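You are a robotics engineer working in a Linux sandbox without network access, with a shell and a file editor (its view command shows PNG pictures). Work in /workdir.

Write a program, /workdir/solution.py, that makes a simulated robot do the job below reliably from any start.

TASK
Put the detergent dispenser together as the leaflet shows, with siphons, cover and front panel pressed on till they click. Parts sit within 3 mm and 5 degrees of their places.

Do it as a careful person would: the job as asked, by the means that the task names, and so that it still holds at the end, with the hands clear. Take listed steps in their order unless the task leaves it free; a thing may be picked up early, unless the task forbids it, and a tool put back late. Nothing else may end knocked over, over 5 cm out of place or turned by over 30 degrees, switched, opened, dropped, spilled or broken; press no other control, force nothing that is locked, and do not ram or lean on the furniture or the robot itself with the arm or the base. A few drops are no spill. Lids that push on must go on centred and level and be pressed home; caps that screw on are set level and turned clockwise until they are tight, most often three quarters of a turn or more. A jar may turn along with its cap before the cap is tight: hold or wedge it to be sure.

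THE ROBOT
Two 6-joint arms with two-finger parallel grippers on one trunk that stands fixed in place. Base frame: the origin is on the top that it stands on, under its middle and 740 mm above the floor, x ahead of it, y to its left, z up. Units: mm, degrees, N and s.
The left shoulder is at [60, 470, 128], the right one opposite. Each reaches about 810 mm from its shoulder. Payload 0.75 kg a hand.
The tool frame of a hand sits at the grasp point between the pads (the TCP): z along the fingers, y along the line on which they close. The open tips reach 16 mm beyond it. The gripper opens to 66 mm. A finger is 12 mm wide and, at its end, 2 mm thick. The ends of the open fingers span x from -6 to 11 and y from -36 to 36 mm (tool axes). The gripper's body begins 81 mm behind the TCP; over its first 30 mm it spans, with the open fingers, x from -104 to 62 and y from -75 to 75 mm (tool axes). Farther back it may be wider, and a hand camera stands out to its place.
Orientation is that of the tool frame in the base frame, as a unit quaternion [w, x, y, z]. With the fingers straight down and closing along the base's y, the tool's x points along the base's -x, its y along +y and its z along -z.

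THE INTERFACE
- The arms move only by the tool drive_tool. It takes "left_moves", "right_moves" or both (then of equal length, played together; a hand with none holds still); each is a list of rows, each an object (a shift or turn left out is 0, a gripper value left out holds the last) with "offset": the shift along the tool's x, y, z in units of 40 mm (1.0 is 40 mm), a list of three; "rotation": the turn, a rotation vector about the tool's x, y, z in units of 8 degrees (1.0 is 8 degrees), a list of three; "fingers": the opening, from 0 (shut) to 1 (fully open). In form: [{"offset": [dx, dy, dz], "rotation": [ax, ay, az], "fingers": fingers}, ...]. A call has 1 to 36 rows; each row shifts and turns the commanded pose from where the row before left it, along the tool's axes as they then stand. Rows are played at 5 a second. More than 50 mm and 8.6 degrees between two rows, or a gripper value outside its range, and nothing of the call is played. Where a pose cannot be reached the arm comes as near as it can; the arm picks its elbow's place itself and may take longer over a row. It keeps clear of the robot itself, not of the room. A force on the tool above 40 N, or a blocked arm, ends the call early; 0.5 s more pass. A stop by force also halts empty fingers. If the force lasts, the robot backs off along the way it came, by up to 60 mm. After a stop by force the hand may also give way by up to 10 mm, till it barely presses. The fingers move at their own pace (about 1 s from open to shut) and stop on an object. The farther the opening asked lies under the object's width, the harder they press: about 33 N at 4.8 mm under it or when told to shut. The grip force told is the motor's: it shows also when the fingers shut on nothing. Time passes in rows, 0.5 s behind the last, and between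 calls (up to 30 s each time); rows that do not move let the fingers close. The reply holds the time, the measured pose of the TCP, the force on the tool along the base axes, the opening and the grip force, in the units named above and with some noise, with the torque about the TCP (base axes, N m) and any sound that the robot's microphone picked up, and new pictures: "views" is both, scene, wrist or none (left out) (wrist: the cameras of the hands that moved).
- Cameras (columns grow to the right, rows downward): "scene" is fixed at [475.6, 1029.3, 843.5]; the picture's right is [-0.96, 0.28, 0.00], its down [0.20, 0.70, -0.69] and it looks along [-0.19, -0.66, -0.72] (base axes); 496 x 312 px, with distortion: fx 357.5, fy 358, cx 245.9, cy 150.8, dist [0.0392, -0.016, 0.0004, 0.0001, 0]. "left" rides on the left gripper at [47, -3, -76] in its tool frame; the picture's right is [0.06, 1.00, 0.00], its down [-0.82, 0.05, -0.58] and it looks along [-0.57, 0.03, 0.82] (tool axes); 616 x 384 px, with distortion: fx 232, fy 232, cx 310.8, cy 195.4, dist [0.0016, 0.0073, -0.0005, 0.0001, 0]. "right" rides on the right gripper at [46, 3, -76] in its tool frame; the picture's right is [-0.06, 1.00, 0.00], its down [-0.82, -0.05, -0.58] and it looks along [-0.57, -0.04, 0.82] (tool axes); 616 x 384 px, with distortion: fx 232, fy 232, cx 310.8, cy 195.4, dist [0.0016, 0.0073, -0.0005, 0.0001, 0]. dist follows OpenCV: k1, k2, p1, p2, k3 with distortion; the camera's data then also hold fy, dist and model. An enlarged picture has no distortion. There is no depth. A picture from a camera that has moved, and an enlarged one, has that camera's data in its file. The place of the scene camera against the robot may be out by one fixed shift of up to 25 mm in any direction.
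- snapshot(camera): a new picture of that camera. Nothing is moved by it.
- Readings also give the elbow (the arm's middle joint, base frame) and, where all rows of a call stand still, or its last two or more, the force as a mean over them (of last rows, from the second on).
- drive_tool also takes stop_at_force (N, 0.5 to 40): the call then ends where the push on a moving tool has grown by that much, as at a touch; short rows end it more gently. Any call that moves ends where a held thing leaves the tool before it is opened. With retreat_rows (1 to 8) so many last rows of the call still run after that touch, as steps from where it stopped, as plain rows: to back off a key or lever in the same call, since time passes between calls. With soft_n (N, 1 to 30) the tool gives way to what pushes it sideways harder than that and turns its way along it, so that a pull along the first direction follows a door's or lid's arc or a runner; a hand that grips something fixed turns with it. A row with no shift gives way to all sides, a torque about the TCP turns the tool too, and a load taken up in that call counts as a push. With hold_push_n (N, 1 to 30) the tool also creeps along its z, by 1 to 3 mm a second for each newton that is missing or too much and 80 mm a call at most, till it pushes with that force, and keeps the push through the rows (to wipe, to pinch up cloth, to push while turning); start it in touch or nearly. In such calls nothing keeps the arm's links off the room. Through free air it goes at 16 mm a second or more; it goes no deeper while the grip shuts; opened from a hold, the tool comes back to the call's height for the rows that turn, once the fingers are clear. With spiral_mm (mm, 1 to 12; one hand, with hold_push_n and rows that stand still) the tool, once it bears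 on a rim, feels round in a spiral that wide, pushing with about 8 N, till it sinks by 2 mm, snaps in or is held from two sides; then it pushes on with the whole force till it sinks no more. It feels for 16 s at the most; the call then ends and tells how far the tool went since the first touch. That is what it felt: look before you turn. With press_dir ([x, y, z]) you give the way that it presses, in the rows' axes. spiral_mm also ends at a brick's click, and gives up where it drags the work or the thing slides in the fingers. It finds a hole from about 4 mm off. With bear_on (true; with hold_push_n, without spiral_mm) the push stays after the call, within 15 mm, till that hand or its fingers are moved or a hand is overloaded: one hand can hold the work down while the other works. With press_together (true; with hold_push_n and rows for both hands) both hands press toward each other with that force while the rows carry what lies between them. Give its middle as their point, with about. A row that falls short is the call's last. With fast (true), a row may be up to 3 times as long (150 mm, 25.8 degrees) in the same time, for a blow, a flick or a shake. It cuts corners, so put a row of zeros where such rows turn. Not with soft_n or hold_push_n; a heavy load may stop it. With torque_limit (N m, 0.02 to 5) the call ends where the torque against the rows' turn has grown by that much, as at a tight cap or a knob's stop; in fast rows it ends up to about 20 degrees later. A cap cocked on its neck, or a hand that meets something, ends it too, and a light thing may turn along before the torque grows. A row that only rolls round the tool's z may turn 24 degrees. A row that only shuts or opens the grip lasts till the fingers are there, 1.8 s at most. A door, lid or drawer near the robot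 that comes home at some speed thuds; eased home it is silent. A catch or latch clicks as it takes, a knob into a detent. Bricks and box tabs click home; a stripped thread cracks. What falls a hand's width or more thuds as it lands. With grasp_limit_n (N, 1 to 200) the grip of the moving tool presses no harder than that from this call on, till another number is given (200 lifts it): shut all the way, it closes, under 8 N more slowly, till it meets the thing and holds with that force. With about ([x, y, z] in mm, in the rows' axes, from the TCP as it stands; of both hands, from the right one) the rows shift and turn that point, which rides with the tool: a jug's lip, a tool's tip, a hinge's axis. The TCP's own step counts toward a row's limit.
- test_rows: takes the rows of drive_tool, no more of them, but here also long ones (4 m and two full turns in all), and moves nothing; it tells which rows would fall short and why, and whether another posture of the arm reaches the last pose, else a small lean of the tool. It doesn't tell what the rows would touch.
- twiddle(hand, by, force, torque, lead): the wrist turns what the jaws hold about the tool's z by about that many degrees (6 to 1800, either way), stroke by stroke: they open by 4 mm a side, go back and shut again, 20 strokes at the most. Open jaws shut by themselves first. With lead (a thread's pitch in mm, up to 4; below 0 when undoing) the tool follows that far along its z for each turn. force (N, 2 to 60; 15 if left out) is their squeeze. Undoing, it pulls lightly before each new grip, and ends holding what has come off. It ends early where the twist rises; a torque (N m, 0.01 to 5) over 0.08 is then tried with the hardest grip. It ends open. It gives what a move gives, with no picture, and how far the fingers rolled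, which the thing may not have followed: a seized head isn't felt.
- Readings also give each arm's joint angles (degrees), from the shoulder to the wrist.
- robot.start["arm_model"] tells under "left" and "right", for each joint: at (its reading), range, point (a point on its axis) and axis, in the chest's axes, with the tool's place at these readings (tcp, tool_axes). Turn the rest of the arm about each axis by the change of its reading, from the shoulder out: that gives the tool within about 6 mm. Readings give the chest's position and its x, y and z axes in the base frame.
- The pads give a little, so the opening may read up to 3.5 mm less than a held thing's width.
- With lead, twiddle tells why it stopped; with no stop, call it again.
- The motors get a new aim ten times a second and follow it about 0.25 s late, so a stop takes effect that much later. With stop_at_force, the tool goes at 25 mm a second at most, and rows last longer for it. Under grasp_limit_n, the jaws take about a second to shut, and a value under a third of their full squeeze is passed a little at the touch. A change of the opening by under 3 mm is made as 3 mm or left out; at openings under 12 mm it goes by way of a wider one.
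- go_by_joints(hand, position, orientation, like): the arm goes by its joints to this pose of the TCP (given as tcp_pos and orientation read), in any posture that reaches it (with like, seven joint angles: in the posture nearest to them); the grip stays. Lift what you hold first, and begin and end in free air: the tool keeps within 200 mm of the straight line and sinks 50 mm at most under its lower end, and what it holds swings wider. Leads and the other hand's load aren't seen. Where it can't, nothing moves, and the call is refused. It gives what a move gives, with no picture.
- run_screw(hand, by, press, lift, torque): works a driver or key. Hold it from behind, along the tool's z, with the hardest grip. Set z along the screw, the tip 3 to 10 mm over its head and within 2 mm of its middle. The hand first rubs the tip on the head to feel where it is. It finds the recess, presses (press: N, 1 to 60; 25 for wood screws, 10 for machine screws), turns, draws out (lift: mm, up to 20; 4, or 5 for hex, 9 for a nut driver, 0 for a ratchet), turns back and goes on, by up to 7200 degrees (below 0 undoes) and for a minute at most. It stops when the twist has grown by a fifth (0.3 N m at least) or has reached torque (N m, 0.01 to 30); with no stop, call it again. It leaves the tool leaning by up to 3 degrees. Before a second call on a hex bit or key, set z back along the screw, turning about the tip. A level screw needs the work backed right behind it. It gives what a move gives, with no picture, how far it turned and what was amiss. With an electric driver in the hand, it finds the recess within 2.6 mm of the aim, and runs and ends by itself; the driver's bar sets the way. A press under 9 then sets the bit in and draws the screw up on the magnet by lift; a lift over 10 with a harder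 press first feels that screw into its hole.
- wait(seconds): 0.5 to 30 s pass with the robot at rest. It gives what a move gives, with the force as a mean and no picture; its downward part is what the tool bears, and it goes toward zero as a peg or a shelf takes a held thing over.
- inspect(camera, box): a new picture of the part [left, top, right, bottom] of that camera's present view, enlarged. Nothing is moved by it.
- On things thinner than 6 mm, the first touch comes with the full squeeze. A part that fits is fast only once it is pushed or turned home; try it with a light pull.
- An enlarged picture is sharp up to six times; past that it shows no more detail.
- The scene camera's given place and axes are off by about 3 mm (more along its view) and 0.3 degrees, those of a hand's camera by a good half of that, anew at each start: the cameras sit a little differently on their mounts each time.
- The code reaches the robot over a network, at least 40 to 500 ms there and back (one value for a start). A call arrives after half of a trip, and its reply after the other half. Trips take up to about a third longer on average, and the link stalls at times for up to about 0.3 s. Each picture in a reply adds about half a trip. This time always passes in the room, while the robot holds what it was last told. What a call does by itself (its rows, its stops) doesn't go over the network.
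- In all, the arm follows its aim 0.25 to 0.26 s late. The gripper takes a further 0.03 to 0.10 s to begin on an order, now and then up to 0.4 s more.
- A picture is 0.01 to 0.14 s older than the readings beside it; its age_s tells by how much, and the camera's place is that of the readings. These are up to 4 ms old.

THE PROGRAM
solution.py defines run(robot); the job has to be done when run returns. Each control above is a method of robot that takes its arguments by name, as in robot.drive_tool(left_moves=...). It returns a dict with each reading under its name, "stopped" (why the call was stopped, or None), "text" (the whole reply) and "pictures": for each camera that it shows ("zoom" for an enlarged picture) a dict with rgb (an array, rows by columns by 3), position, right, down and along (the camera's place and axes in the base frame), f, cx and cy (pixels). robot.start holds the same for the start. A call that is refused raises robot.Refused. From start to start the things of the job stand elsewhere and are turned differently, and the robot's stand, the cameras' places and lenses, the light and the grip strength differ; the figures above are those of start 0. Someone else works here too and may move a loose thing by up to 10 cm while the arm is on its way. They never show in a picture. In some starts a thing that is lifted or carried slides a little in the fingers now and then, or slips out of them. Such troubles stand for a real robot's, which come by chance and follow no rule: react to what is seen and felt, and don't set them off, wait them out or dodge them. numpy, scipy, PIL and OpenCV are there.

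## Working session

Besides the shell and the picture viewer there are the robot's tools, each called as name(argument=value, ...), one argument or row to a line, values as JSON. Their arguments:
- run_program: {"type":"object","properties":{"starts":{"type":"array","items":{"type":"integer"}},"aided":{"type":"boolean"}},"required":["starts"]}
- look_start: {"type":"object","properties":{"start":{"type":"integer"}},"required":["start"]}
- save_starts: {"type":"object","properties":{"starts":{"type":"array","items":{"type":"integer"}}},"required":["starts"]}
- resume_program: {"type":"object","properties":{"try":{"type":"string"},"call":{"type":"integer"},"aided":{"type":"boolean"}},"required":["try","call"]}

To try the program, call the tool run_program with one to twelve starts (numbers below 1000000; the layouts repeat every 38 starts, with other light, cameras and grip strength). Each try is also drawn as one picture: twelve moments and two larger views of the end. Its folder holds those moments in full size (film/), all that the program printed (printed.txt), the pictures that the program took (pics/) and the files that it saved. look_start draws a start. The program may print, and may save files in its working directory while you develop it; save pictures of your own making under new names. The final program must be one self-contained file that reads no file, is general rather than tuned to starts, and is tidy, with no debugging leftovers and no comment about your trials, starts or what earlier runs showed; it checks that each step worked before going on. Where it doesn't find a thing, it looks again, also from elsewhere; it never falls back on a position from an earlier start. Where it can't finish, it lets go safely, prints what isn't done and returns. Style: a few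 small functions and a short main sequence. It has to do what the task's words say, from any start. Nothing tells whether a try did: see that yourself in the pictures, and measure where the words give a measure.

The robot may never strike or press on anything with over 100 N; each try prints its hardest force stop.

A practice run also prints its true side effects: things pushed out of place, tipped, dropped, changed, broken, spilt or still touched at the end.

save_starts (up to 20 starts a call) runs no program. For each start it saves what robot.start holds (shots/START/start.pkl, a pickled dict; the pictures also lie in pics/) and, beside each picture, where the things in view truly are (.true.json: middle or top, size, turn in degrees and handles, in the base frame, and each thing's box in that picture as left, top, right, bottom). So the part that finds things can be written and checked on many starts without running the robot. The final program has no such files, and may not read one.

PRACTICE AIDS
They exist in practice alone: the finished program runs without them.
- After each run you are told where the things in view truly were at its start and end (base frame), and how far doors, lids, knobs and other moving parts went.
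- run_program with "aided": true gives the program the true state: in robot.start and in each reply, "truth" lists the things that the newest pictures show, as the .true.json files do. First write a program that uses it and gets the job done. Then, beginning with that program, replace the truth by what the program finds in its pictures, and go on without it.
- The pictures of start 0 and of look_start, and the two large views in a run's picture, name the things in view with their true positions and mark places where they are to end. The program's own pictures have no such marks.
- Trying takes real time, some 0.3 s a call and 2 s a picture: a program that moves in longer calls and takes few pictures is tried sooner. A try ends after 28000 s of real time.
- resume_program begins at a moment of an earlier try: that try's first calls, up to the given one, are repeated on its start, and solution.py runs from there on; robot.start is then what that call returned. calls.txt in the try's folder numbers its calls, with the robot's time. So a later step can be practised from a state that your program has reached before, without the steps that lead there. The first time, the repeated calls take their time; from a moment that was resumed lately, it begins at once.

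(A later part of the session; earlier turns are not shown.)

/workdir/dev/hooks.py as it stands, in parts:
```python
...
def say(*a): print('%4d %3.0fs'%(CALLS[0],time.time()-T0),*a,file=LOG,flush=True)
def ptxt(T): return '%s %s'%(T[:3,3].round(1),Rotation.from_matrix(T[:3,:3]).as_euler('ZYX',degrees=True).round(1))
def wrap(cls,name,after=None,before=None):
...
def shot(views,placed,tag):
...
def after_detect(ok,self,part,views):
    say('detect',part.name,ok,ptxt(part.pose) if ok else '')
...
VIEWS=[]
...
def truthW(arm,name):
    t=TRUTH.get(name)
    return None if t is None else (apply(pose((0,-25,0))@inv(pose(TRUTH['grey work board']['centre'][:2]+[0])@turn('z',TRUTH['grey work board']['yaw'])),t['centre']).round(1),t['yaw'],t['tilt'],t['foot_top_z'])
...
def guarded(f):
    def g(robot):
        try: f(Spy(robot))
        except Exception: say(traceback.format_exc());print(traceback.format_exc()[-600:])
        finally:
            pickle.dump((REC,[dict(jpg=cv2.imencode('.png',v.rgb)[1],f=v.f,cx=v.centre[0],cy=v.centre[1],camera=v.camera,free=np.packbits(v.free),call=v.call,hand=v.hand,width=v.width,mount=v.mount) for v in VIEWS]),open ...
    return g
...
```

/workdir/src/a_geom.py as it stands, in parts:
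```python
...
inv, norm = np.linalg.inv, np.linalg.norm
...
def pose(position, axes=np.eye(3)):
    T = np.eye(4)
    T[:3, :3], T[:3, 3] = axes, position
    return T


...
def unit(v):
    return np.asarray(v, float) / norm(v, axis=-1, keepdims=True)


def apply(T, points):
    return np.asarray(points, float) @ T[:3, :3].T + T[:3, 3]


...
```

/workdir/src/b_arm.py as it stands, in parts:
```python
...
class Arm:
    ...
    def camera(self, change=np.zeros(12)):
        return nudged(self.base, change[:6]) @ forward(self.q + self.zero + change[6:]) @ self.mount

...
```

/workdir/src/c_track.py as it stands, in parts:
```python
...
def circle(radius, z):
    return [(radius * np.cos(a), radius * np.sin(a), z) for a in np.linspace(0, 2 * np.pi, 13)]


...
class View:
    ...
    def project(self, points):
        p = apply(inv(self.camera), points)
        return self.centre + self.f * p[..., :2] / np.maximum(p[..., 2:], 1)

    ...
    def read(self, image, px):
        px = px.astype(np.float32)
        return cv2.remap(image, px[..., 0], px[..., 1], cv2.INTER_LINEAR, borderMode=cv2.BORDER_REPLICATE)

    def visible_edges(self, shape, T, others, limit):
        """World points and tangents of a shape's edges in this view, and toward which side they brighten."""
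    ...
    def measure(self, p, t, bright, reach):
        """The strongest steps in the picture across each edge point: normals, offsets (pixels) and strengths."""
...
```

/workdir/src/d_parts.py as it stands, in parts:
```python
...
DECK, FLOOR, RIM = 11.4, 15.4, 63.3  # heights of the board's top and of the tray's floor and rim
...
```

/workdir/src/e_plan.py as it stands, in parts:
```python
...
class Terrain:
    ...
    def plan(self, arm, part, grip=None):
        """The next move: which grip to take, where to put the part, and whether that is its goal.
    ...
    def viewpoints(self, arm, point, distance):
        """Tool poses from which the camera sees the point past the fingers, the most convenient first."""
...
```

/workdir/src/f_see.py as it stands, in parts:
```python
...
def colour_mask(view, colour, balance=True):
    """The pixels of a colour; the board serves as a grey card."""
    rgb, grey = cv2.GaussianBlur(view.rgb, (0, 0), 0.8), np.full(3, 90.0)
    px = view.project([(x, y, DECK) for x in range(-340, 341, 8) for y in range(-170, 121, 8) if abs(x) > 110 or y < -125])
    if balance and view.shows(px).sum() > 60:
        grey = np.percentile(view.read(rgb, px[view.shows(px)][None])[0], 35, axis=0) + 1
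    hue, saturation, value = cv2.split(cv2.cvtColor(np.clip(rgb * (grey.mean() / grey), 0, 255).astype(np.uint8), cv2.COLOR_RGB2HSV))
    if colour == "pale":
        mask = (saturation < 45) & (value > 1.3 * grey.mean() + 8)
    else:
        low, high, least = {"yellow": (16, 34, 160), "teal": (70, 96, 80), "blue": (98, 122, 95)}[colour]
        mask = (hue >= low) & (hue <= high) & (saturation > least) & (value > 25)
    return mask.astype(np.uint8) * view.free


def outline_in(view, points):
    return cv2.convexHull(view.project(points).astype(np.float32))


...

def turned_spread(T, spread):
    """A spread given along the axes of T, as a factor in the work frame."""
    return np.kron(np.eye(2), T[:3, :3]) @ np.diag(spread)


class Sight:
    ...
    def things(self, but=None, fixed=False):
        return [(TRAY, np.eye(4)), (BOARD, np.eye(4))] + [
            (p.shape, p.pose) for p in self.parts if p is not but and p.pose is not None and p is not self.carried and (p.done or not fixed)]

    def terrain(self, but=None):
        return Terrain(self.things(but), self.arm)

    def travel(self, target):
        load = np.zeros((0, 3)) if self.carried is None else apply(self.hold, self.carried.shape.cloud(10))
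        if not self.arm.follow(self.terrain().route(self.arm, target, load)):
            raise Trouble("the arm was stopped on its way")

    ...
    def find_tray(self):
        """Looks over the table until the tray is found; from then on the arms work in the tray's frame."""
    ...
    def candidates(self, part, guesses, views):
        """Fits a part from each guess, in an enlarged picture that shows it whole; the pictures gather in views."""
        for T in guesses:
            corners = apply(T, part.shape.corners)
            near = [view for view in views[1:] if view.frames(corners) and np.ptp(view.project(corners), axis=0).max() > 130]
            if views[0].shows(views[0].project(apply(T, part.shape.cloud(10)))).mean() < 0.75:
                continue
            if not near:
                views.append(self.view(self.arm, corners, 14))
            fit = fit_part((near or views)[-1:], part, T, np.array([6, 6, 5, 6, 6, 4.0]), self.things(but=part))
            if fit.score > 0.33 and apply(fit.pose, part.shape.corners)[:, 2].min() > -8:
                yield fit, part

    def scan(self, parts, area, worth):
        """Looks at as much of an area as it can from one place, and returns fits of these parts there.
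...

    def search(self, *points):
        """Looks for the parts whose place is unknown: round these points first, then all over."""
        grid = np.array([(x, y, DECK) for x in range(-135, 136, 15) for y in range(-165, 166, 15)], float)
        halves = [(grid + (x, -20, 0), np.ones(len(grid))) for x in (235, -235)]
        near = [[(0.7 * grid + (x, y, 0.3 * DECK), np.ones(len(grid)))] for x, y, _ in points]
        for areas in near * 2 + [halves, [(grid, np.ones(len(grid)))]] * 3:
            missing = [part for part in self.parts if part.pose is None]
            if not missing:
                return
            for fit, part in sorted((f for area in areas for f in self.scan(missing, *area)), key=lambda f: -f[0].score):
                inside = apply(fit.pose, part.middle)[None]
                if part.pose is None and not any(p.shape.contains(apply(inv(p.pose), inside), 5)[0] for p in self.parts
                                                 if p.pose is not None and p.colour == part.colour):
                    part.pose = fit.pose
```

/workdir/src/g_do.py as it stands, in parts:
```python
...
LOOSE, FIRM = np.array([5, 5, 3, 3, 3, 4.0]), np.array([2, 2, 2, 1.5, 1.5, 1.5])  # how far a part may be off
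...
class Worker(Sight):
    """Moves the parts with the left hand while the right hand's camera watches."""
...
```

```bash
cd /workdir; cat src/g_do.py; cat dev/hooks.py dev/e2.py dev/build.py dev/load.py dev/t12.py
```

```text
# ---------------------------------------------------------------- handling

LOOSE, FIRM = np.array([5, 5, 3, 3, 3, 4.0]), np.array([2, 2, 2, 1.5, 1.5, 1.5])  # how far a part may be off
GRIPPED = np.array([5, 1.5, 5, 1.5, 7, 1.5])  # the same between the fingers, in the tool's axes


class Worker(Sight):
    """Moves the parts with the left hand while the right hand's camera watches."""

    def measure(self, part, spread):
        """Looks at a part and corrects where it is."""
        arm, carried = self.arm, part is self.carried
        corners = apply(arm.tool @ self.hold if carried else part.pose, part.shape.corners)
        at_tray, views = np.all(np.abs(corners.mean(0)[:2]) < (120, 140)), []
        for eye in (arm, self.observer)[:1 + int(at_tray)]:
            views.append(self.view(eye, np.vstack([corners, TRAY.corners]) if at_tray else None, 20))
            self.locate(eye, views[-1:])
            if not at_tray or np.ptp(corners, axis=0).max() < 80:
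                views[-1] = self.view(eye, corners, 25)
        guess = arm.tool @ self.hold if carried else part.pose
        fit = fit_part(views, part, guess, turned_spread(arm.tool, spread) if carried else spread, self.things(but=part))
        if fit.score < 0.25:
            raise Trouble(f"the {part.name} isn't where it was expected")
        part.pose, self.hold = fit.pose, inv(arm.tool) @ fit.pose

    def pick(self, part, grip):
        arm, tool = self.arm, part.pose @ part.grips[grip]
        arm.grip(FULLY_OPEN)
        self.travel(tool @ shift(0, 0, -HOVER))
        self.measure(part, LOOSE)
        tool, shallow = part.pose @ part.grips[grip], part.costs[grip] > 0
        arm.grip(part.openings[grip])
        arm.follow([arm.joints(tool @ shift(0, 0, -22))])
        arm.settle(tool @ shift(0, 0, -22), 1.5)
        left = arm.glide(tool @ shift(0, 0, 4 * shallow), tool[:3, 2], 8, 4 if shallow else 8)
        if left > 10:
            raise Trouble(f"the fingers met something before the {part.name}")
        if left > 1.5:
            arm.follow([arm.joints(arm.tool @ shift(0, 0, -0.7))], 0)
        arm.grip(0)
        if not -4 < arm.width - part.widths[grip] < 2.5:
            raise Trouble(f"the fingers missed the {part.name}")
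        self.carried, self.hold = part, inv(arm.tool) @ part.pose

    def let_go(self, opening):
        arm = self.arm
        if self.carried:
            self.carried.pose, self.carried = arm.tool @ self.hold, None
        arm.grip(opening)
        arm.follow([arm.joints(arm.tool @ shift(0, 0, -d)) for d in (4, 10, 20, 35, HOVER)])
        arm.grip(FULLY_OPEN)

    def put_down(self, part, place):
        self.travel(shift(0, 0, 30) @ place @ inv(self.hold))
        self.measure(part, GRIPPED)
        self.arm.settle(shift(0, 0, 12) @ place @ inv(self.hold), 2)
        self.arm.glide(shift(0, 0, -8) @ place @ inv(self.hold), -Z, 8)

    def insert(self, part, place):
        """Lowers the held part into its place; where it catches, it is raised a little and lined up anew."""
        arm, height = self.arm, part.goal[2, 3] + part.entry - place[2, 3]
        self.travel(shift(0, 0, height + 6) @ place @ inv(self.hold))
        self.measure(part, GRIPPED)
        for attempt in range(10):
            aside = shift(*0.12 * attempt * np.array([np.cos(2.4 * attempt), np.sin(2.4 * attempt), 0]))
            arm.settle(shift(0, 0, height) @ place @ inv(self.hold), 1.2)
            self.measure(part, FIRM)
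            tool, clicks = aside @ place @ inv(self.hold), arm.clicks
            arm.settle(shift(0, 0, height) @ tool, 0.7)
            height = arm.glide(shift(0, 0, -4) @ tool, -Z) - 4
            if part.push and height < 5 and arm.clicks == clicks:
                arm.glide(shift(0, 0, -6) @ tool, -Z, STRONGEST, 1.5)
            part.clicked = arm.clicks > clicks
            if height < (5 if part.push else 2.5):
                return
            height += 7
        raise Trouble(f"the {part.name} does not go in")

    def press(self, part):
        """Presses the part home with the shut fingertips."""
        arm, clicks = self.arm, self.arm.clicks
        tools = np.array([shift(*apply(part.pose, part.push)) @ turn("z", a) @ DOWN @ shift(0, 0, -16) for a in range(0, 360, 90)])
        tool = tools[np.argmin(np.abs(arm.joints(tools) - arm.q).sum(1) + 999 * (arm.freedom(tools) < 3))]
        self.travel(shift(0, 0, 15) @ tool)
        arm.grip(0)
        arm.settle(shift(0, 0, 8) @ tool, 1.2)
        arm.glide(shift(0, 0, -14) @ tool, -Z, STRONGEST, 3)
        part.clicked |= arm.clicks > clicks
        self.let_go(0)

    def step(self, part):
        grip, place, final = self.terrain(part).plan(self.arm, part)
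        self.pick(part, grip)
        (self.insert if final else self.put_down)(part, place)
        self.let_go(part.openings[grip])
        if final:
            part.pose = place @ shift(0, 0, part.goal[2, 3] - place[2, 3])
        self.measure(part, FIRM if final else LOOSE)
        return final
import pickle,time,sys,traceback,copy
np.set_printoptions(precision=2,suppress=True,linewidth=200)
LOG=open('log.txt','w');REC=[];T0=time.time();CALLS=[0];TRUTH={}
def say(*a): print('%4d %3.0fs'%(CALLS[0],time.time()-T0),*a,file=LOG,flush=True)
def ptxt(T): return '%s %s'%(T[:3,3].round(1),Rotation.from_matrix(T[:3,:3]).as_euler('ZYX',degrees=True).round(1))
def wrap(cls,name,after=None,before=None):
    f=getattr(cls,name) if not isinstance(cls,dict) else cls[name]
    def g(*a,**k):
        if before: before(*a,**k)
        r=f(*a,**k)
        if after: after(r,*a,**k)
        return r
    if isinstance(cls,dict): cls[name]=g
    else: setattr(cls,name,g)
class Spy:
    def __init__(s,rb): s.rb=rb;s.start=rb.start;s.Refused=rb.Refused
    def __getattr__(s,n):
        def g(**k):
            r=getattr(s.rb,n)(**k);CALLS[0]+=1
            if r.get('stopped'): say('STOPPED',r['stopped'][:150])
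            tail=r['text'].split('chest axes')[-1].split('\n')[1:] if n!='inspect' else []
            tail=[t for t in tail if not t.startswith(('stops so far','stopped','truth'))]
            if tail: say('TEXT',' | '.join(tail)[:250])
            for t in r.get('truth') or []: TRUTH[t['name']]=t
            return r
        return g
def shot(views,placed,tag):
    ims=[]
    for v in views:
        im=v.rgb[...,::-1].copy();im[v.free==0]=(im[v.free==0]*0.75+np.array([50,0,25])).astype(np.uint8)
        for i,(s,T) in enumerate(placed):
            p,t,b=v.visible_edges(s,T,placed[:i]+placed[i+1:],450)
            for x,y in np.rint(v.project(p)).astype(int):
                if 0<=y<384 and 0<=x<616: im[y,x]=(0,0,255) if i==0 else (255,0,255)
        cv2.putText(im,'%d %s'%(CALLS[0],tag),(3,14),0,.45,(0,255,0),1);ims.append(im)
    for k,im in enumerate(ims): cv2.imwrite('v%04d_%s_%d.jpg'%(CALLS[0],tag.split()[0],k),im,[1,92])
_loc=Sight.locate
def locate(self,arm,views,starts=40):
    c=arm.camera();q=arm.q.copy();ok=_loc(self,arm,views,starts);f=LASTFIT[0]
    say('locate',arm.hand[0],ok*'' or ('' if ok else 'FAILED'),'m%.2f n%d'%(f.match,f.seen),between(c,arm.camera()).round(1))
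    if ok: REC.append(('cam',arm.hand,q,arm.camera(),f.covariance,arm.mount))
    if not ok or starts>40: shot(views,self.things(fixed=True),'locate %.2f'%f.match)
    return ok
Sight.locate=locate
LASTFIT=[None]
wrap(Fit,'__init__',lambda r,s,*a,**k:LASTFIT.__setitem__(0,s))
def after_fit(f,views,part,guess,spread,others,*a,**k):
    if sys._getframe(2).f_code.co_name in('detect','<listcomp>','<genexpr>'): return
    say(' fit',part.name,'m%.2f n%d'%(f.match,f.seen),ptxt(f.pose),'step',between(guess,f.pose).round(1),'sd %.2f %.2f'%(f.doubt[:3].max(),f.doubt[3:].max()))
    shot(views,[(part.shape,f.pose)]+list(others),'fit %s %.2f'%(part.name,f.match))
wrap(globals(),'fit_part',after_fit)
def after_detect(ok,self,part,views):
    say('detect',part.name,ok,ptxt(part.pose) if ok else '')
wrap(Sight,'detect',after_detect)
wrap(Sight,'view',lambda v,s,arm,*a,**k:(setattr(v,'call',CALLS[0]),setattr(v,'hand',arm.hand),setattr(v,'width',arm.width),setattr(v,'mount',arm.mount),VIEWS.append(v)))
VIEWS=[]
wrap(Arm,'settle',lambda r,s,T,*a,**k:say('  settled',between(T,s.tool)))
GL=[None,0]
def after_glide(r,s,T,w,*a,**k):
    tr=[m for m in REC[GL[1]:] if m[0]=='move']
    def lat(m):
        d=(m[6]-T)[:3,3];return d-(d@w)*w
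    say('  glided left %.1f'%r,'off',between(T,s.tool).round(1),'w%.1f'%s.width,'latmax %.1f'%max([norm(lat(m)) for m in tr]+[0]),' '.join('%.1f:%.0f'%((T-m[6])[:3,3]@w,-m[5]@w) for m in tr[-7:]))
wrap(Arm,'glide',after_glide,lambda s,*a,**k:GL.__setitem__(slice(0,2),[s.tool,len(REC)]))
def truthW(arm,name):
    t=TRUTH.get(name)
    return None if t is None else (apply(pose((0,-25,0))@inv(pose(TRUTH['grey work board']['centre'][:2]+[0])@turn('z',TRUTH['grey work board']['yaw'])),t['centre']).round(1),t['yaw'],t['tilt'],t['foot_top_z'])
wrap(Arm,'grip',lambda r,s,o:o or say('  grip',o,'->',s.width))
def after_follow(r,s,path,*a,**k): REC.append(('move',CALLS[0],s.hand,np.array(path[-1]),s.q.copy(),s.force.copy(),s.tool,s.width,s.aim.copy()))
wrap(Arm,'follow',after_follow)
wrap(Terrain,'plan',lambda r,s,arm,part,*a,**k:say('PLAN',part.name,'grip',r[0],ptxt(part.pose@part.grips[r[0]]),'to',ptxt(r[1]),r[2],'q',arm.joints(part.pose@part.grips[r[0]]).round(0),arm.joints(r[1]@part.grips[r[0]]).round(0)))
wrap(Trouble,'__init__',lambda r,s,*a:say('TROUBLE',*a))
def guarded(f):
    def g(robot):
        try: f(Spy(robot))
        except Exception: say(traceback.format_exc());print(traceback.format_exc()[-600:])
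        finally:
            pickle.dump((REC,[dict(jpg=cv2.imencode('.png',v.rgb)[1],f=v.f,cx=v.centre[0],cy=v.centre[1],camera=v.camera,free=np.packbits(v.free),call=v.call,hand=v.hand,width=v.width,mount=v.mount) for v in VIEWS]),open('rec.pkl','wb'));say('end')
    return g
if 'run' in globals(): run=guarded(run)
def nominal(s):
    P={p.name:p for p in s.parts}
    for p in s.parts:
        if p.holder is not None: p.pose=p.holder
    P['bleach insert'].pose=shift(180,-20,DECK);P['softener insert'].pose=shift(180,70,DECK)
    P['bleach siphon'].pose=shift(210,-115,DECK);P['softener siphon'].pose=shift(151,-115,DECK)
    P['cover'].pose=shift(296,-5,DECK);P['front panel'].pose=shift(-296.5,-5,DECK)@turn('z',-90)
def run(robot):
    s=Worker(robot);s.find_tray();s.post_observer();nominal(s)
    for k,p in enumerate(s.parts):
        try:
            if 'siphon' in p.name: p.goal=shift(*apply(s.parts[k-2].pose,(0,0,20))[:2],p.goal[2,3])
            s.step(p)
            if p.push and not p.clicked: s.press(p);s.measure(p,FIRM)
            p.done=norm(p.miss(p.pose)[:2])<4
            say('RESULT',p.name,p.miss(p.pose),p.clicked,[truthW(s.arm,n) for n in TRUTH if n.split()[-1]==p.name.split()[-1]])
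        except Trouble: 
            if s.carried: break
            s.let_go(40)
run=guarded(run)
import sys,glob
s=''.join(open(f).read() for f in sorted(glob.glob('/workdir/src/[a-z]_*.py')))
if len(sys.argv)>1: s+=f"\n\nexec(open('/workdir/dev/hooks.py').read())\n"+(f"exec(open('/workdir/dev/{sys.argv[1]}.py').read())\n" if sys.argv[1]!='dev' else '')
open('/workdir/solution.py','w').write(s);compile(s,'s','exec');print(len(s.splitlines()),'lines')
import sys,pickle,glob,json,time
exec(''.join(open(f).read() for f in sorted(glob.glob('/workdir/src/[a-y]_*.py'))))
np.set_printoptions(precision=2,suppress=True,linewidth=170)
def cam_of(pic): 
    R=np.c_[pic['right'],pic['down'],pic['along']];u,_,v=np.linalg.svd(R);return pose(pic['position'],u@v)
def overlay(view,placed,k=1,col=(0,255,0)):
    im=cv2.resize(view.rgb[...,::-1],None,fx=k,fy=k,interpolation=cv2.INTER_CUBIC).copy()
    fr=cv2.resize(view.free,None,fx=k,fy=k,interpolation=cv2.INTER_NEAREST)
    im[(fr==0)]=(im[fr==0]*0.7+np.array([60,0,30])).astype(np.uint8)
    for i,(s,T) in enumerate(placed):
        p,t,b=view.visible_edges(s,T,placed[:i]+placed[i+1:],5000)
        for u in (view.project(p)+0.5)*k-0.5:
            x,y=int(round(u[0])),int(round(u[1]))
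            if 0<=y<im.shape[0] and 0<=x<im.shape[1]: im[y,x]=[(0,0,255),(255,0,255),(0,200,0),(255,120,0)][i%4]
    return im
def montage(ims,c,f='/workdir/dev/m.png'):
    h=max(i.shape[0] for i in ims); w=max(i.shape[1] for i in ims)
    ims=[cv2.copyMakeBorder(i,0,h-i.shape[0],0,w-i.shape[1],0) for i in ims]
    while len(ims)%c: ims.append(ims[0]*0)
    cv2.imwrite(f,np.vstack([np.hstack(ims[i:i+c]) for i in range(0,len(ims),c)]))
def views_of(run):
    R,V=pickle.load(open('/workdir/runs/%s/rec.pkl'%run,'rb'));out=[]
    for d in V:
        v=View(dict(rgb=cv2.imdecode(d['jpg'],1),f=d['f'],cx=d['cx'],cy=d['cy']),d['camera'])
        v.free=np.unpackbits(d['free'])[:384*616].reshape(384,616);v.call=d['call'];v.hand=d['hand'];v.width=d['width'];v.mount=d['mount'];out.append(v)
    return out
def ptxt(T): return '%s %s'%(T[:3,3].round(1),Rotation.from_matrix(T[:3,:3]).as_euler('ZYX',degrees=True).round(1))
exec(open('/workdir/dev/load.py').read())
ims=[]
for run in sys.argv[1:]:
  for v in views_of(run):
    if v.hand!='left' or not 7<v.call<15 or v.f<240: continue
    parts=leaflet();things=[(TRAY,np.eye(4)),(BOARD,np.eye(4))];t=time.time();im=v.rgb[...,::-1].copy()
    for p in parts:
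        bl=patches(v,p.colour,[]);res=[]
        for b in bl:
            cv2.polylines(im,[b.astype(np.int32)],True,(0,255,0),1)
            for T in part_guesses(v,b,p):
                f=fit_part([v],p,T,np.array([6,6,5,6,6,4.]),things);res.append((f.score,f.pose,T))
        res.sort(key=lambda r:-r[0])
        if res: print(run,v.call,p.name,len(bl),len(res),' | '.join('%.2f %s'%(r[0],ptxt(r[1])) for r in res[:2]))
    print(time.time()-t);ims.append(im)
montage(ims,2)
```

```bash
cd /workdir; sed -i 's/v.free=np.unpackbits(d\[.free.\])\[:384\*616\].reshape(384,616)/h,w=v.rgb.shape[:2];v.free=np.unpackbits(d["free"])[:h*w].reshape(h,w)/' dev/load.py; ls runs; nproc; time python3 dev/t12.py 012_start28 012_start1 012_start27 012_start33
```

```text
002_start1
004_start6
005_start28
006_start28
007_start0
007_start1
007_start2
008_start1
008_start10
008_start12
008_start2
008_start24
008_start25
008_start27
008_start34
009_start24
010_start21
010_start9
011_start21
011_start28
011_start9
012_start1
012_start27
012_start28
012_start33
013_start28
013_start33
014_start28
015_start28
016_start104
016_start142
016_start180
016_start66
2
012_start28 10 long divider 1 5 0.44 [299.5 -13.7  63.5] [-90.2  -1.8  93.6] | 0.43 [251.6 -13.6  60.3] [89.8  1.7 86.4]
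012_start28 10 bleach insert 2 2 0.79 [181.3 -19.6  13.1] [-0.1 -1.1  1.1] | 0.79 [181.3 -20.4  13.3] [180.    1.1   0.2]
012_start28 10 softener insert 2 2 0.76 [180.4  71.8  10.3] [179.8   0.4  -2.5] | 0.59 [182.   87.9  23. ] [179.2   2.6 -30.7]
012_start28 10 bleach siphon 2 1 0.19 [ 210.3 -115.5   13.6] [-127.3  -10.1    7.5]
012_start28 10 softener siphon 2 2 0.53 [ 150.  -115.9   11.3] [-68.3  -0.4  -0.5] | 0.50 [ 151.5 -113.4   22.7] [-71.8  -1.5  -1.7]
012_start28 10 cover 1 5 0.70 [296.1  -5.2  11.8] [ 0.  -0.9 -0. ] | 0.70 [296.1  -5.2  11.7] [-180.     0.9   -0. ]
012_start28 10 front panel 1 5 0.83 [254.1  -6.5  25.5] [-89.8   2.4 -91.9] | 0.51 [326.5  -5.8  39. ] [-90.   -0.4  88.5]
2.087334394454956
012_start28 13 long divider 3 10 0.76 [-223.    -9.6   21.9] [89.7  5.9 -3.4] | 0.75 [-222.4   -5.5   12.7] [90.1 -0.4 -3.3]
012_start28 13 liquid baffle 1 5 0.61 [-154.7   -5.2   13.1] [90.1 -0.2 -0.7] | 0.61 [-155.5   -5.4   16.7] [-90.    0.1   0.9]
012_start28 13 front panel 3 5 0.76 [-297.5   -5.9   13.4] [-89.8  -0.9  -0.2] | 0.75 [-297.5   -6.2   14.1] [-89.8  -1.3  -0.3]
1.7276427745819092
012_start1 10 long divider 1 4 0.42 [299.2 -14.3  68.3] [-90.3  -2.8  94.2] | 0.42 [251.   -8.1  68. ] [88.5 12.6 85.6]
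012_start1 10 bleach insert 3 2 0.76 [203.  -29.3  13.9] [95.4 -1.2 -2.8] | 0.76 [202.9 -28.5  14.5] [-84.6   2.4   2.7]
012_start1 10 softener insert 2 2 0.69 [180.5  71.3  11.5] [179.8   0.9  -1.8] | 0.56 [180.5  87.3  18.9] [179.6   1.1 -28. ]
012_start1 10 bleach siphon 3 5 0.64 [229.9 -86.   19.3] [-12.5   0.   89.4] | 0.51 [ 223.2 -115.6   20.9] [171.3  -0.6  55.9]
012_start1 10 softener siphon 2 5 0.59 [ 150.5 -107.1   29.3] [-60.5  15.4 110.6] | 0.58 [ 150.9 -109.    17.2] [-69.2  -0.   90.5]
012_start1 10 cover 1 5 0.69 [296.   -5.2  13.2] [ 0.  -0.9  0.1] | 0.69 [296.   -5.2  13.1] [ 0.  -0.9  0. ]
012_start1 10 front panel 1 5 0.80 [326.3  -5.4  28.1] [ 89.7   4.8 -90.3] | 0.80 [254.4  -5.   27.6] [-90.3  -4.7 -89.5]
2.3098299503326416
012_start1 13 long divider 2 10 0.72 [-196.7  -26.8   15.3] [90.2  0.3 59.9] | 0.72 [-196.7  -26.9   15.5] [90.2  0.3 59.4]
012_start1 13 liquid baffle 1 5 0.53 [-156.7    2.6   38.1] [-77.8  41.   18. ] | 0.52 [-154.   -12.5   26.8] [ 86.9  13.7 -13.9]
012_start1 13 front panel 2 5 0.71 [-329.4   10.4   31.4] [-89.2   0.  103.1] | 0.58 [-398.1   10.8   18.9] [90.8 -0.  75.5]
1.518692970275879
012_start27 10 long divider 1 4 0.45 [299.8  -8.4  65.1] [-91.1 -10.8  94.2] | 0.44 [296.2   4.1  98.3] [-93.8 -31.9  96.2]
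012_start27 10 bleach insert 2 2 0.76 [194.4 -46.6  13.5] [-31.8  -2.4  -1. ] | 0.76 [192.8 -45.6  13.5] [-32.    0.6  -1. ]
012_start27 10 bleach siphon 2 3 0.59 [ 210.2 -115.5   13.9] [-126.7   -0.5   -0. ] | 0.57 [ 210.3 -113.3   24.4] [91.5  1.7  0.4]
012_start27 10 softener siphon 2 1 0.53 [ 149.8 -116.    11.1] [84.4  0.2  0.1]
012_start27 10 cover 1 5 0.70 [295.7  -5.5  12.6] [-179.9    0.2   -0.2] | 0.70 [295.7  -5.5  12.6] [ 0.1 -0.2  0.2]
012_start27 10 front panel 1 5 0.81 [326.3  -5.6  27.2] [ 89.7   4.6 -89.9] | 0.80 [254.3  -5.3  27.1] [-90.3  -4.4 -89.9]
2.0766446590423584
012_start27 13 long divider 2 10 0.50 [-93.8 -45.6  14.3] [-91.4  -4.7  57. ] | 0.47 [-360.5   -9.3   40. ] [98.6 15.7 97.8]
012_start27 13 liquid baffle 1 5 0.58 [-154.7   -5.4   13.1] [90.   0.1 -0.7] | 0.57 [-154.5   -5.4   12.6] [90.   0.1 -0.8]
012_start27 13 front panel 2 2 0.68 [-385.5  -16.9   28. ] [95.5  0.4 90.7] | 0.54 [-314.    -9.7   26.1] [-84.4  -0.5  88.7]
1.264758825302124
012_start33 10 long divider 1 4 0.44 [299.4  -5.1  69.4] [-88.5  13.6  94.2] | 0.44 [296.2   4.1  99. ] [-93.8 -32.1  96.1]
012_start33 10 bleach insert 2 3 0.77 [151.2 -34.1  10.5] [-82.   -0.2  -5.9] | 0.62 [154.1 -35.   12.1] [-81.8  -2.3  -2.2]
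012_start33 10 softener insert 2 2 0.76 [170.2  56.1  11.3] [15.1 -0.7  1.9] | 0.76 [170.2  56.   11.6] [15.1 -0.7  1.9]
012_start33 10 bleach siphon 2 5 0.64 [ 233.6 -113.6   18.1] [-166.3    0.    90.1] | 0.64 [225.4 -80.3  17.9] [13.8  0.  89. ]
012_start33 10 softener siphon 2 5 0.57 [155.8 -94.6  17.9] [-71.2  -0.   90.1] | 0.53 [ 122.8 -106.    16.6] [108.9   0.   90. ]
012_start33 10 cover 1 5 0.70 [295.8  -5.4  12. ] [ 0.  -0.3  0.3] | 0.70 [295.8  -5.4  12. ] [ 0.  -0.4  0.3]
012_start33 10 front panel 1 5 0.77 [254.4  -5.1  26.9] [-90.4  -4.9 -89.5] | 0.77 [326.4  -5.6  27.5] [ 89.6   4.9 -90.5]
2.250339984893799
012_start33 13 long divider 2 10 0.59 [-226.2   -9.2   82.5] [87.3 43.4 -4.3] | 0.54 [-222.7   -5.5   14. ] [90.  -0.5 -3.6]
012_start33 13 liquid baffle 1 5 0.59 [-154.8   -5.3   13.2] [-90.    0.3   0.8] | 0.59 [-155.3   -5.4   15.8] [-90.    0.2   1. ]
012_start33 13 front panel 2 4 0.65 [-316.6   24.    28. ] [-69.8   0.   89.2] | 0.59 [-317.    23.9   26.2] [-70.    0.3  88.1]
1.513636589050293
real	0m15.854s
user	0m22.018s
sys	0m0.557s
```

```bash
cd /workdir; python3 dev/tab2.py | cut -c1-260; ls shots | wc -l; ls start0 start0/pics
```

```text
['detergent dispenser', 'long divider', 'liquid baffle', 'softener insert', 'bleach insert', 'softener siphon', 'bleach siphon', 'insert cover', 'front panel']
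 0 B343,237,-135|0,18,0|-225,20,90|-155,21,90|185,85,-18|180,5,0|163,-106,77 t89|210,-90,0|296,20,0|-368,11,32 t87
 1 B343,237,-135|0,18,0|-175,-1,-90 t61|-153,20,90 t7|180,95,0|202,-5,95|135,-88,-67 t89|226,-77,-12 t90|296,20,0|-363,35,-89 t103
 2 B343,237,-135|0,18,0|-119,28,-89 t90|-155,21,90|185,126,90|202,-10,-53|151,-90,0|210,-90,0|296,20,0|-286,27,167 t90
 3 B343,237,-135|0,18,0|-225,20,90|-155,21,90|193,115,20|180,5,0|151,-90,0|210,-90,0|296,20,0|-332,7,-101 t90
 4 B343,237,-135|0,18,0|-225,20,90|-155,21,90|161,122,-83|209,32,0|137,-102,71 t90|210,-90,0|296,20,0|-298,20,-90
 5 B343,237,-135|0,18,0|-225,20,90|-155,21,90|199,105,-57|180,5,0|151,-76,-8 t90|210,-90,0|296,20,0|-298,20,-90
 6 B343,237,-135|0,18,0|-225,20,90|-155,21,90|145,112,32|190,-25,119|151,-90,0|210,-90,0|296,20,0|-298,20,-90
 7 B343,237,-135|0,18,0|-225,20,90|-155,21,90|180,95,0|177,-6,-33|153,-72,44 t90|194,-76,-148 t90|296,20,0|-339,2,-95 t90
 8 B343,237,-135|0,18,0|-189,64,81 t90|-155,21,90|150,106,118|180,5,0|141,-110,-10 t90|210,-90,0|296,20,0|-314,13,88 t90
 9 B343,237,-135|0,18,0|-225,20,90|-155,21,90|180,95,0|152,-29,32|151,-90,0|210,-90,0|296,20,0|-298,20,-90
10 B343,237,-135|0,18,0|-181,69,84 t84|-153,20,90 t6|180,95,0|194,-15,-24|151,-90,0|210,-90,0|296,20,0|-344,13,174 t90
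11 B343,237,-135|0,18,0|-225,20,90|-155,21,90|144,110,-90|180,5,0|--|210,-90,0|296,20,0|-283,24,81 t90
12 B343,237,-135|0,18,0|-225,20,90|-155,21,90|158,110,-90|204,12,96|151,-90,0|196,-73,90 t90|296,20,0|-323,11,77 t90
13 B308,272,-135|0,18,0|-175,4,-90 t60|-153,20,90 t7|197,98,-51|180,5,0|150,-91,0|211,-91,0|296,20,0|-298,20,-90
14 B343,237,-135|0,18,0|-225,20,90|-155,21,90|180,95,0|157,-7,108|151,-90,0|210,-90,0|296,20,0|-336,15,112 t90
15 B308,272,-135|0,18,0|-225,20,90|-155,19,90|158,120,109|180,5,0|134,-74,26 t90|211,-91,0|296,20,0|-365,13,-163 t92
16 B343,237,-135|0,18,0|-225,20,90|-155,21,90|174,123,28|149,-9,-58|151,-90,0|210,-90,0|296,20,0|-363,9,-21 t92
17 B343,237,-135|0,18,0|-225,20,90|-155,21,90|142,110,96|180,5,0|151,-90,0|210,-90,0|--|-351,5,19 t88
18 B343,237,-135|0,18,0|-225,20,90|-155,21,90|186,110,156|147,-25,-174|173,-108,140 t90|210,-90,0|296,20,0|-298,20,-90
19 B343,237,-135|0,18,0|-225,20,90|-155,21,90|157,126,-168|152,-12,146|151,-90,0|191,-81,-16 t90|296,20,0|-346,30,24 t90
20 B343,237,-135|0,18,0|-179,-32,-86 t84|-153,20,90 t5|177,80,18|165,-24,114|151,-90,0|210,-90,0|296,20,0|-288,12,103 t90
21 B343,237,-135|0,18,0|-225,20,90|-155,21,90|152,87,117|192,-22,47|151,-90,0|210,-90,0|296,20,0|-298,20,-90
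22 B343,237,-135|0,18,0|-225,20,90|-155,21,90|185,110,-156|180,5,0|153,-100,-52 t90|210,-90,0|296,20,0|-298,20,-90
23 B343,237,-135|0,18,0|-225,20,90|-155,21,90|193,87,-31|146,-27,41|151,-90,0|210,-90,0|296,20,0|-363,16,139 t86
24 B343,237,-135|0,18,0|-116,-17,-87 t90|-155,21,90|149,95,-62|209,-8,76|163,-87,-176 t89|208,-109,-110 t89|296,20,0|-330,8,-81 t90
25 B343,237,-135|0,18,0|-182,28,90 t81|-153,20,90 t6|180,95,0|180,5,0|172,-91,-111 t89|210,-90,0|296,20,0|-354,23,-105 t100
26 B343,237,-135|0,18,0|-225,20,90|-155,21,90|193,103,119|150,-7,15|173,-91,49 t90|210,-90,0|296,20,0|-353,8,104 t79
27 B343,237,-135|0,18,0|-105,-18,-90 t56|-155,21,90|129,127,-89|193,-21,-32|151,-90,0|210,-90,0|296,20,0|-349,12,95 t90
28 B343,237,-135|0,18,0|-225,20,90|-155,21,90|180,95,0|180,5,0|151,-90,0|210,-90,0|296,20,0|-298,20,-90
29 B343,237,-135|0,18,0|-225,20,90|-155,21,90|139,102,-79|185,-18,9|151,-90,0|206,-105,-180 t90|296,20,0|-298,20,-90
30 B343,237,-135|0,18,0|-225,20,90|-155,21,90|192,98,150|168,-5,-80|151,-90,0|226,-106,0 t90|296,20,0|-346,6,-144 t90
31 B343,237,-135|0,18,0|-225,20,90|-155,21,90|161,115,-121|159,1,-70|173,-94,81 t90|212,-76,118 t90|296,20,0|-357,29,64 t83
32 B343,237,-135|0,18,0|-225,20,90|-155,21,90|199,115,-129|180,5,0|137,-65,109 t90|216,-83,69 t90|296,20,0|-298,20,-90
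33 B343,237,-135|0,18,0|-225,20,90|-155,21,90|170,80,-165|155,-8,98|140,-74,41 t90|229,-71,-27 t90|296,20,0|-349,37,-70 t90
34 B343,237,-135|0,18,0|-190,-29,127 t90|-155,21,90|180,95,0|153,11,-81|133,-99,44 t90|221,-106,131 t90|296,20,0|-298,20,-90
35 B343,237,-135|0,18,0|-225,20,90|-155,21,90|180,95,0|171,-3,128|156,-107,114 t90|221,-95,-12 t90|296,20,0|-298,20,-90
36 B343,237,-135|0,18,0|-225,20,90|-155,21,90|180,95,0|173,21,-162|151,-90,0|210,-90,0|296,20,0|-369,24,-83 t100
37 B343,237,-135|0,18,0|-225,20,90|-155,21,90|158,117,37|180,5,0|156,-106,103 t90|210,-90,0|296,20,0|-364,18,83 t80
38 B343,237,-135|0,18,0|-225,20,90|-155,21,90|185,85,-18|180,5,0|163,-106,77 t89|210,-90,0|296,20,0|-368,11,32 t87
39 B343,237,-135|0,18,0|-175,-1,-90 t61|-153,20,90 t7|180,95,0|202,-5,95|135,-88,-67 t89|226,-77,-12 t90|296,20,0|-363,35,-89 t103
detergent dispenser {(178.0, 213.0, 52.0)} {(0, 37.0, (11.0, 63.0))}
long divider {(193.0, 15.0, 48.0)} {(60, 28.0, (10.0, 46.0)), (90, 19.0, (11.0, 26.0)), (61, 28.0, (9.0, 46.0)), (90, 19.0, (5.0, 32.0)), (56, 29.0, (9.0, 49.0)), (81, 22.0, (10.0, 33.0)), (0, 35.0, (11.0, 59.0)), (84, 21.0, (3.0, 38.0)), (84, 21.0, (5.0, 37.0
liquid baffle {(87.0, 3.0, 54.0)} {(5, 38.0, (11.0, 65.0)), (6, 38.0, (11.0, 65.0)), (0, 38.0, (11.0, 65.0)), (7, 38.0, (11.0, 65.0))}
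softener insert {(70.0, 52.0, 40.0)} {(0, 31.0, (11.0, 51.0))}
bleach insert {(70.0, 52.0, 40.0)} {(0, 31.0, (11.0, 51.0))}
softener siphon {(16.0, 16.0, 35.0)} {(0, 29.0, (11.0, 46.0)), (90, 19.0, (11.0, 27.0)), (89, 19.0, (8.0, 30.0)), (90, 19.0, (8.0, 30.0))}
bleach siphon {(16.0, 16.0, 35.0)} {(0, 29.0, (11.0, 46.0)), (90, 19.0, (11.0, 27.0)), (89, 19.0, (8.0, 30.0)), (90, 19.0, (8.0, 30.0))}
insert cover {(78.0, 200.0, 25.0)} {(0, 24.0, (11.0, 36.0))}
front panel {(190.0, 28.0, 72.0)} {(92, 24.0, (0.0, 48.0)), (103, 22.0, (0.0, 45.0)), (79, 25.0, (0.0, 50.0)), (88, 25.0, (0.0, 50.0)), (100, 25.0, (0.0, 50.0)), (87, 24.0, (0.0, 47.0)), (90, 25.0, (11.0, 40.0)), (80, 23.0, (0.0, 46.0)), (83, 24.0, (0.0, 49.0)
grey work board {(700.0, 300.0, 23.0)} {(0, 12.0, (0.0, 23.0))}
dispenser leaflet {(420.0, 193.0, 265.0)} {(0, 133.0, (0.0, 265.0))}
{((502.0, 78.0, 133.0), -135.0), ((560.0, 54.0, 133.0), -134.0), ((538.0, 33.0, 133.0), -133.0), ((536.0, 36.0, 133.0), -138.0), ((563.0, 46.0, 133.0), -136.0), ((496.0, 1.0, 133.0), -138.0), ((592.0, 79.0, 133.0), -134.0), ((541.0, 65.0, 133.0), -135.0), ((53
40
start0:
pics

start0/pics:
000_left.json
000_left.png
000_right.json
000_right.png
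000_scene.json
000_scene.png
```

View /workdir/dev/m.png

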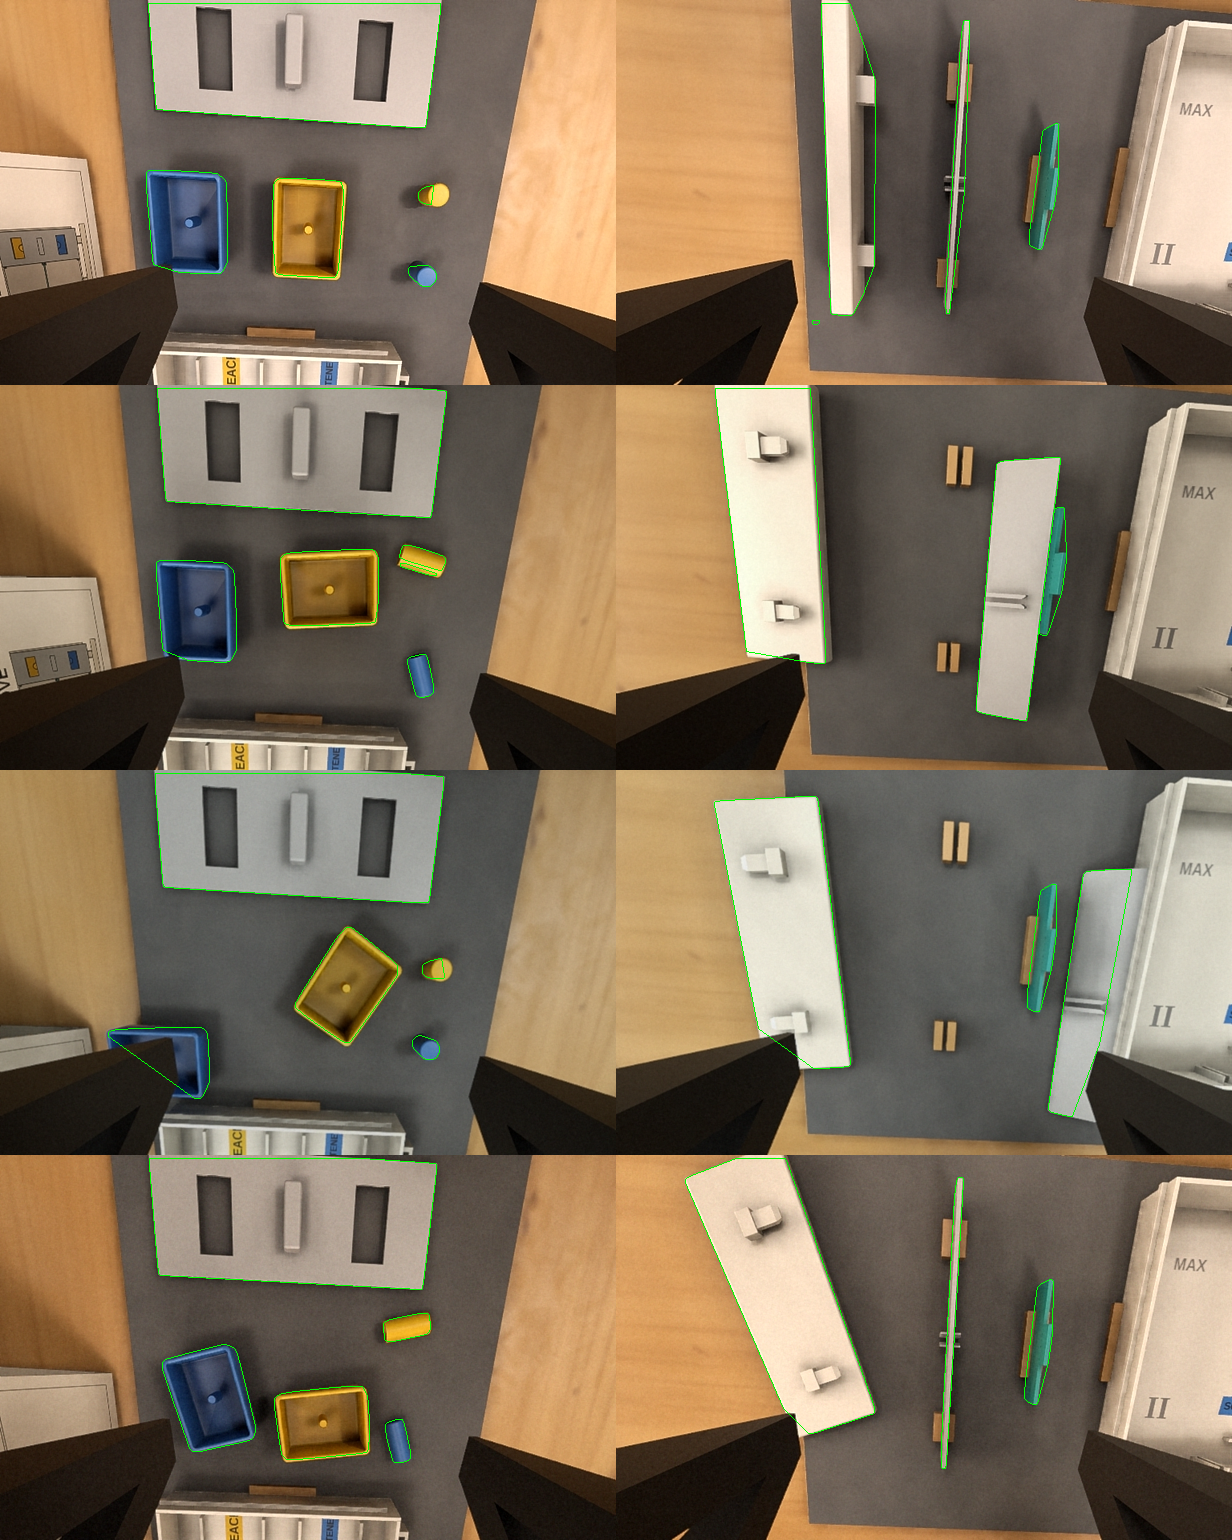

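```bash
cd /workdir; python3 - <<'E'
import re
def sub(f,a,b):
    s=open(f).read();assert s.count(a)==1,(f,a,s.count(a));open(f,'w').write(s.replace(a,b))
f='src/f_see.py'
sub(f,'''        low, high, least = {"yellow": (16, 34, 160), "teal": (70, 96, 80), "blue": (98, 122, 95)}[colour]
        mask = (hue >= low) & (hue <= high) & (saturation > least) & (value > 25)
''','''        bands = {"yellow": [(16, 34, 160), (20, 34, 115)][:1 + balance], "teal": [(70, 96, 80)], "blue": [(98, 122, 95)]}[colour]
        mask = np.any([(hue >= low) & (hue <= high) & (saturation > least) & (value > 25) for low, high, least in bands], axis=0)
''')
sub(f,'''def turned_spread(T, spread):''','''def stray_edges(view, part, T, others):
    """The length of the sharp edges inside a part's outline that are none of its own, as a share of its own."""
    inside = cv2.fillConvexPoly(np.zeros_like(view.free), outline_in(view, apply(T, part.shape.hull)).astype(np.int32), 1) & view.free
    own = view.project(view.visible_edges(part.shape, T, others, 9999)[0])
    scale = view.f / norm(apply(T, part.middle) - view.camera[:3, 3])
    for px in own:
        cv2.circle(inside, px.round().astype(int), int(2 + 1.3 * scale), 0, -1)
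    edges = cv2.Canny(cv2.GaussianBlur(view.planes[..., 0] * 0.75, (0, 0), 1).astype(np.uint8), 20, 45) > 0
    return (edges & inside).sum() / (max(2, 1.5 * scale) * (len(own) + 1))


def turned_spread(T, spread):''')
sub(f,'''                yield fit, part
''','''                yield fit.score - stray_edges((near or views)[-1], part, fit.pose, self.things(but=part)), part, fit.pose, views[0]
''')
s=open(f).read();k=s.index('    def search(self, *points):')
s=s[:k]+'''    def search(self, wanted, *points):
        """Looks for the parts whose place is unknown, first round these points, till the wanted one is found."""
        grid = np.array([(x, y, DECK) for x in range(-135, 136, 15) for y in range(-165, 166, 15)], float)
        halves = [(grid + (x, -20, 0), np.ones(len(grid))) for x in (235, -235)]
        near = [(0.7 * grid + (x, y, 0.3 * DECK), np.ones(len(grid))) for x, y, _ in points]
        self.tried.clear()
        for k, areas in enumerate([near + halves, near + halves, [(grid, np.ones(len(grid)))]] * 3):
            missing = [part for part in self.parts if part.pose is None]
            if not missing or (wanted.pose is not None and k > 1):
                return
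            for _, part, T, view in sorted((f for area in areas for f in self.scan(missing, *area)), key=lambda f: -f[0]):
                middle = view.project(apply(T, part.middle)).tolist()
                taken = [outline_in(view, apply(p.pose, p.shape.hull)) for p in missing if p.pose is not None and p.colour == part.colour]
                if part.pose is None and all(cv2.pointPolygonTest(outline, middle, False) < 0 for outline in taken):
                    part.pose = T
'''
open(f,'w').write(s)
h='dev/hooks.py'
sub(h,"in('detect','<listcomp>','<genexpr>')","in('candidates',)")
sub(h,'''def after_detect(ok,self,part,views):
    say('detect',part.name,ok,ptxt(part.pose) if ok else '')
wrap(Sight,'detect',after_detect)
''','''def after_scan(r,self,parts,area,worth):
    for p in parts:
        c=sorted([f for f in r if f[1] is p],key=lambda f:-f[0])
        if c: say('  cand',p.name,len(c),' | '.join('%.2f %s'%(f[0],ptxt(f[2])) for f in c[:3]))
    SCANS.append([v for v in VIEWS if v.call>SCAN0[0]][1])
SCANS=[];SCAN0=[0]
wrap(Sight,'scan',after_scan,lambda *a:SCAN0.__setitem__(0,CALLS[0]))
NAMES={'cover':'insert cover'}
def after_search(r,self,*a):
    for p in self.parts:
        if not p.done:
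            t=truthW(self.arm,NAMES.get(p.name,p.name))
            say('FOUND',p.name,'--' if p.pose is None else '%s mid %s'%(ptxt(p.pose),apply(p.pose,p.middle).round(1)),'truth',t)
    shot(SCANS,[(p.shape,p.pose) for p in self.parts if p.pose is not None],'search');SCANS.clear()
wrap(Sight,'search',after_search)
''')
sub(h,"if 0<=y<384 and 0<=x<616","if 0<=y<im.shape[0] and 0<=x<im.shape[1]")
E
cat > dev/e4.py <<'E'
def run(robot):
    s=Worker(robot);s.find_tray();s.search(s.parts[0])
    for p in s.parts:
        if p.pose is None: continue
        try: s.terrain(p).plan(s.arm,p)
        except Trouble: pass
    for p in s.parts[4:6]:
        if p.pose is not None and abs(p.pose[2,2])<.5:
            for sg in (1,-1):
                mid=apply(p.pose,p.middle);want=unit(sg*p.pose[:3,2]+Z)
                tools=s.terrain().viewpoints(s.arm,mid,230)
                T=tools[np.argmax(unit((tools@s.arm.mount)[:,:3,3]-mid)@want-np.linspace(0,.03,len(tools)))]
                s.travel(T);s.measure(p,LOOSE)
run=guarded(run)
E
python3 dev/build.py e4
```

```text
991 lines
```

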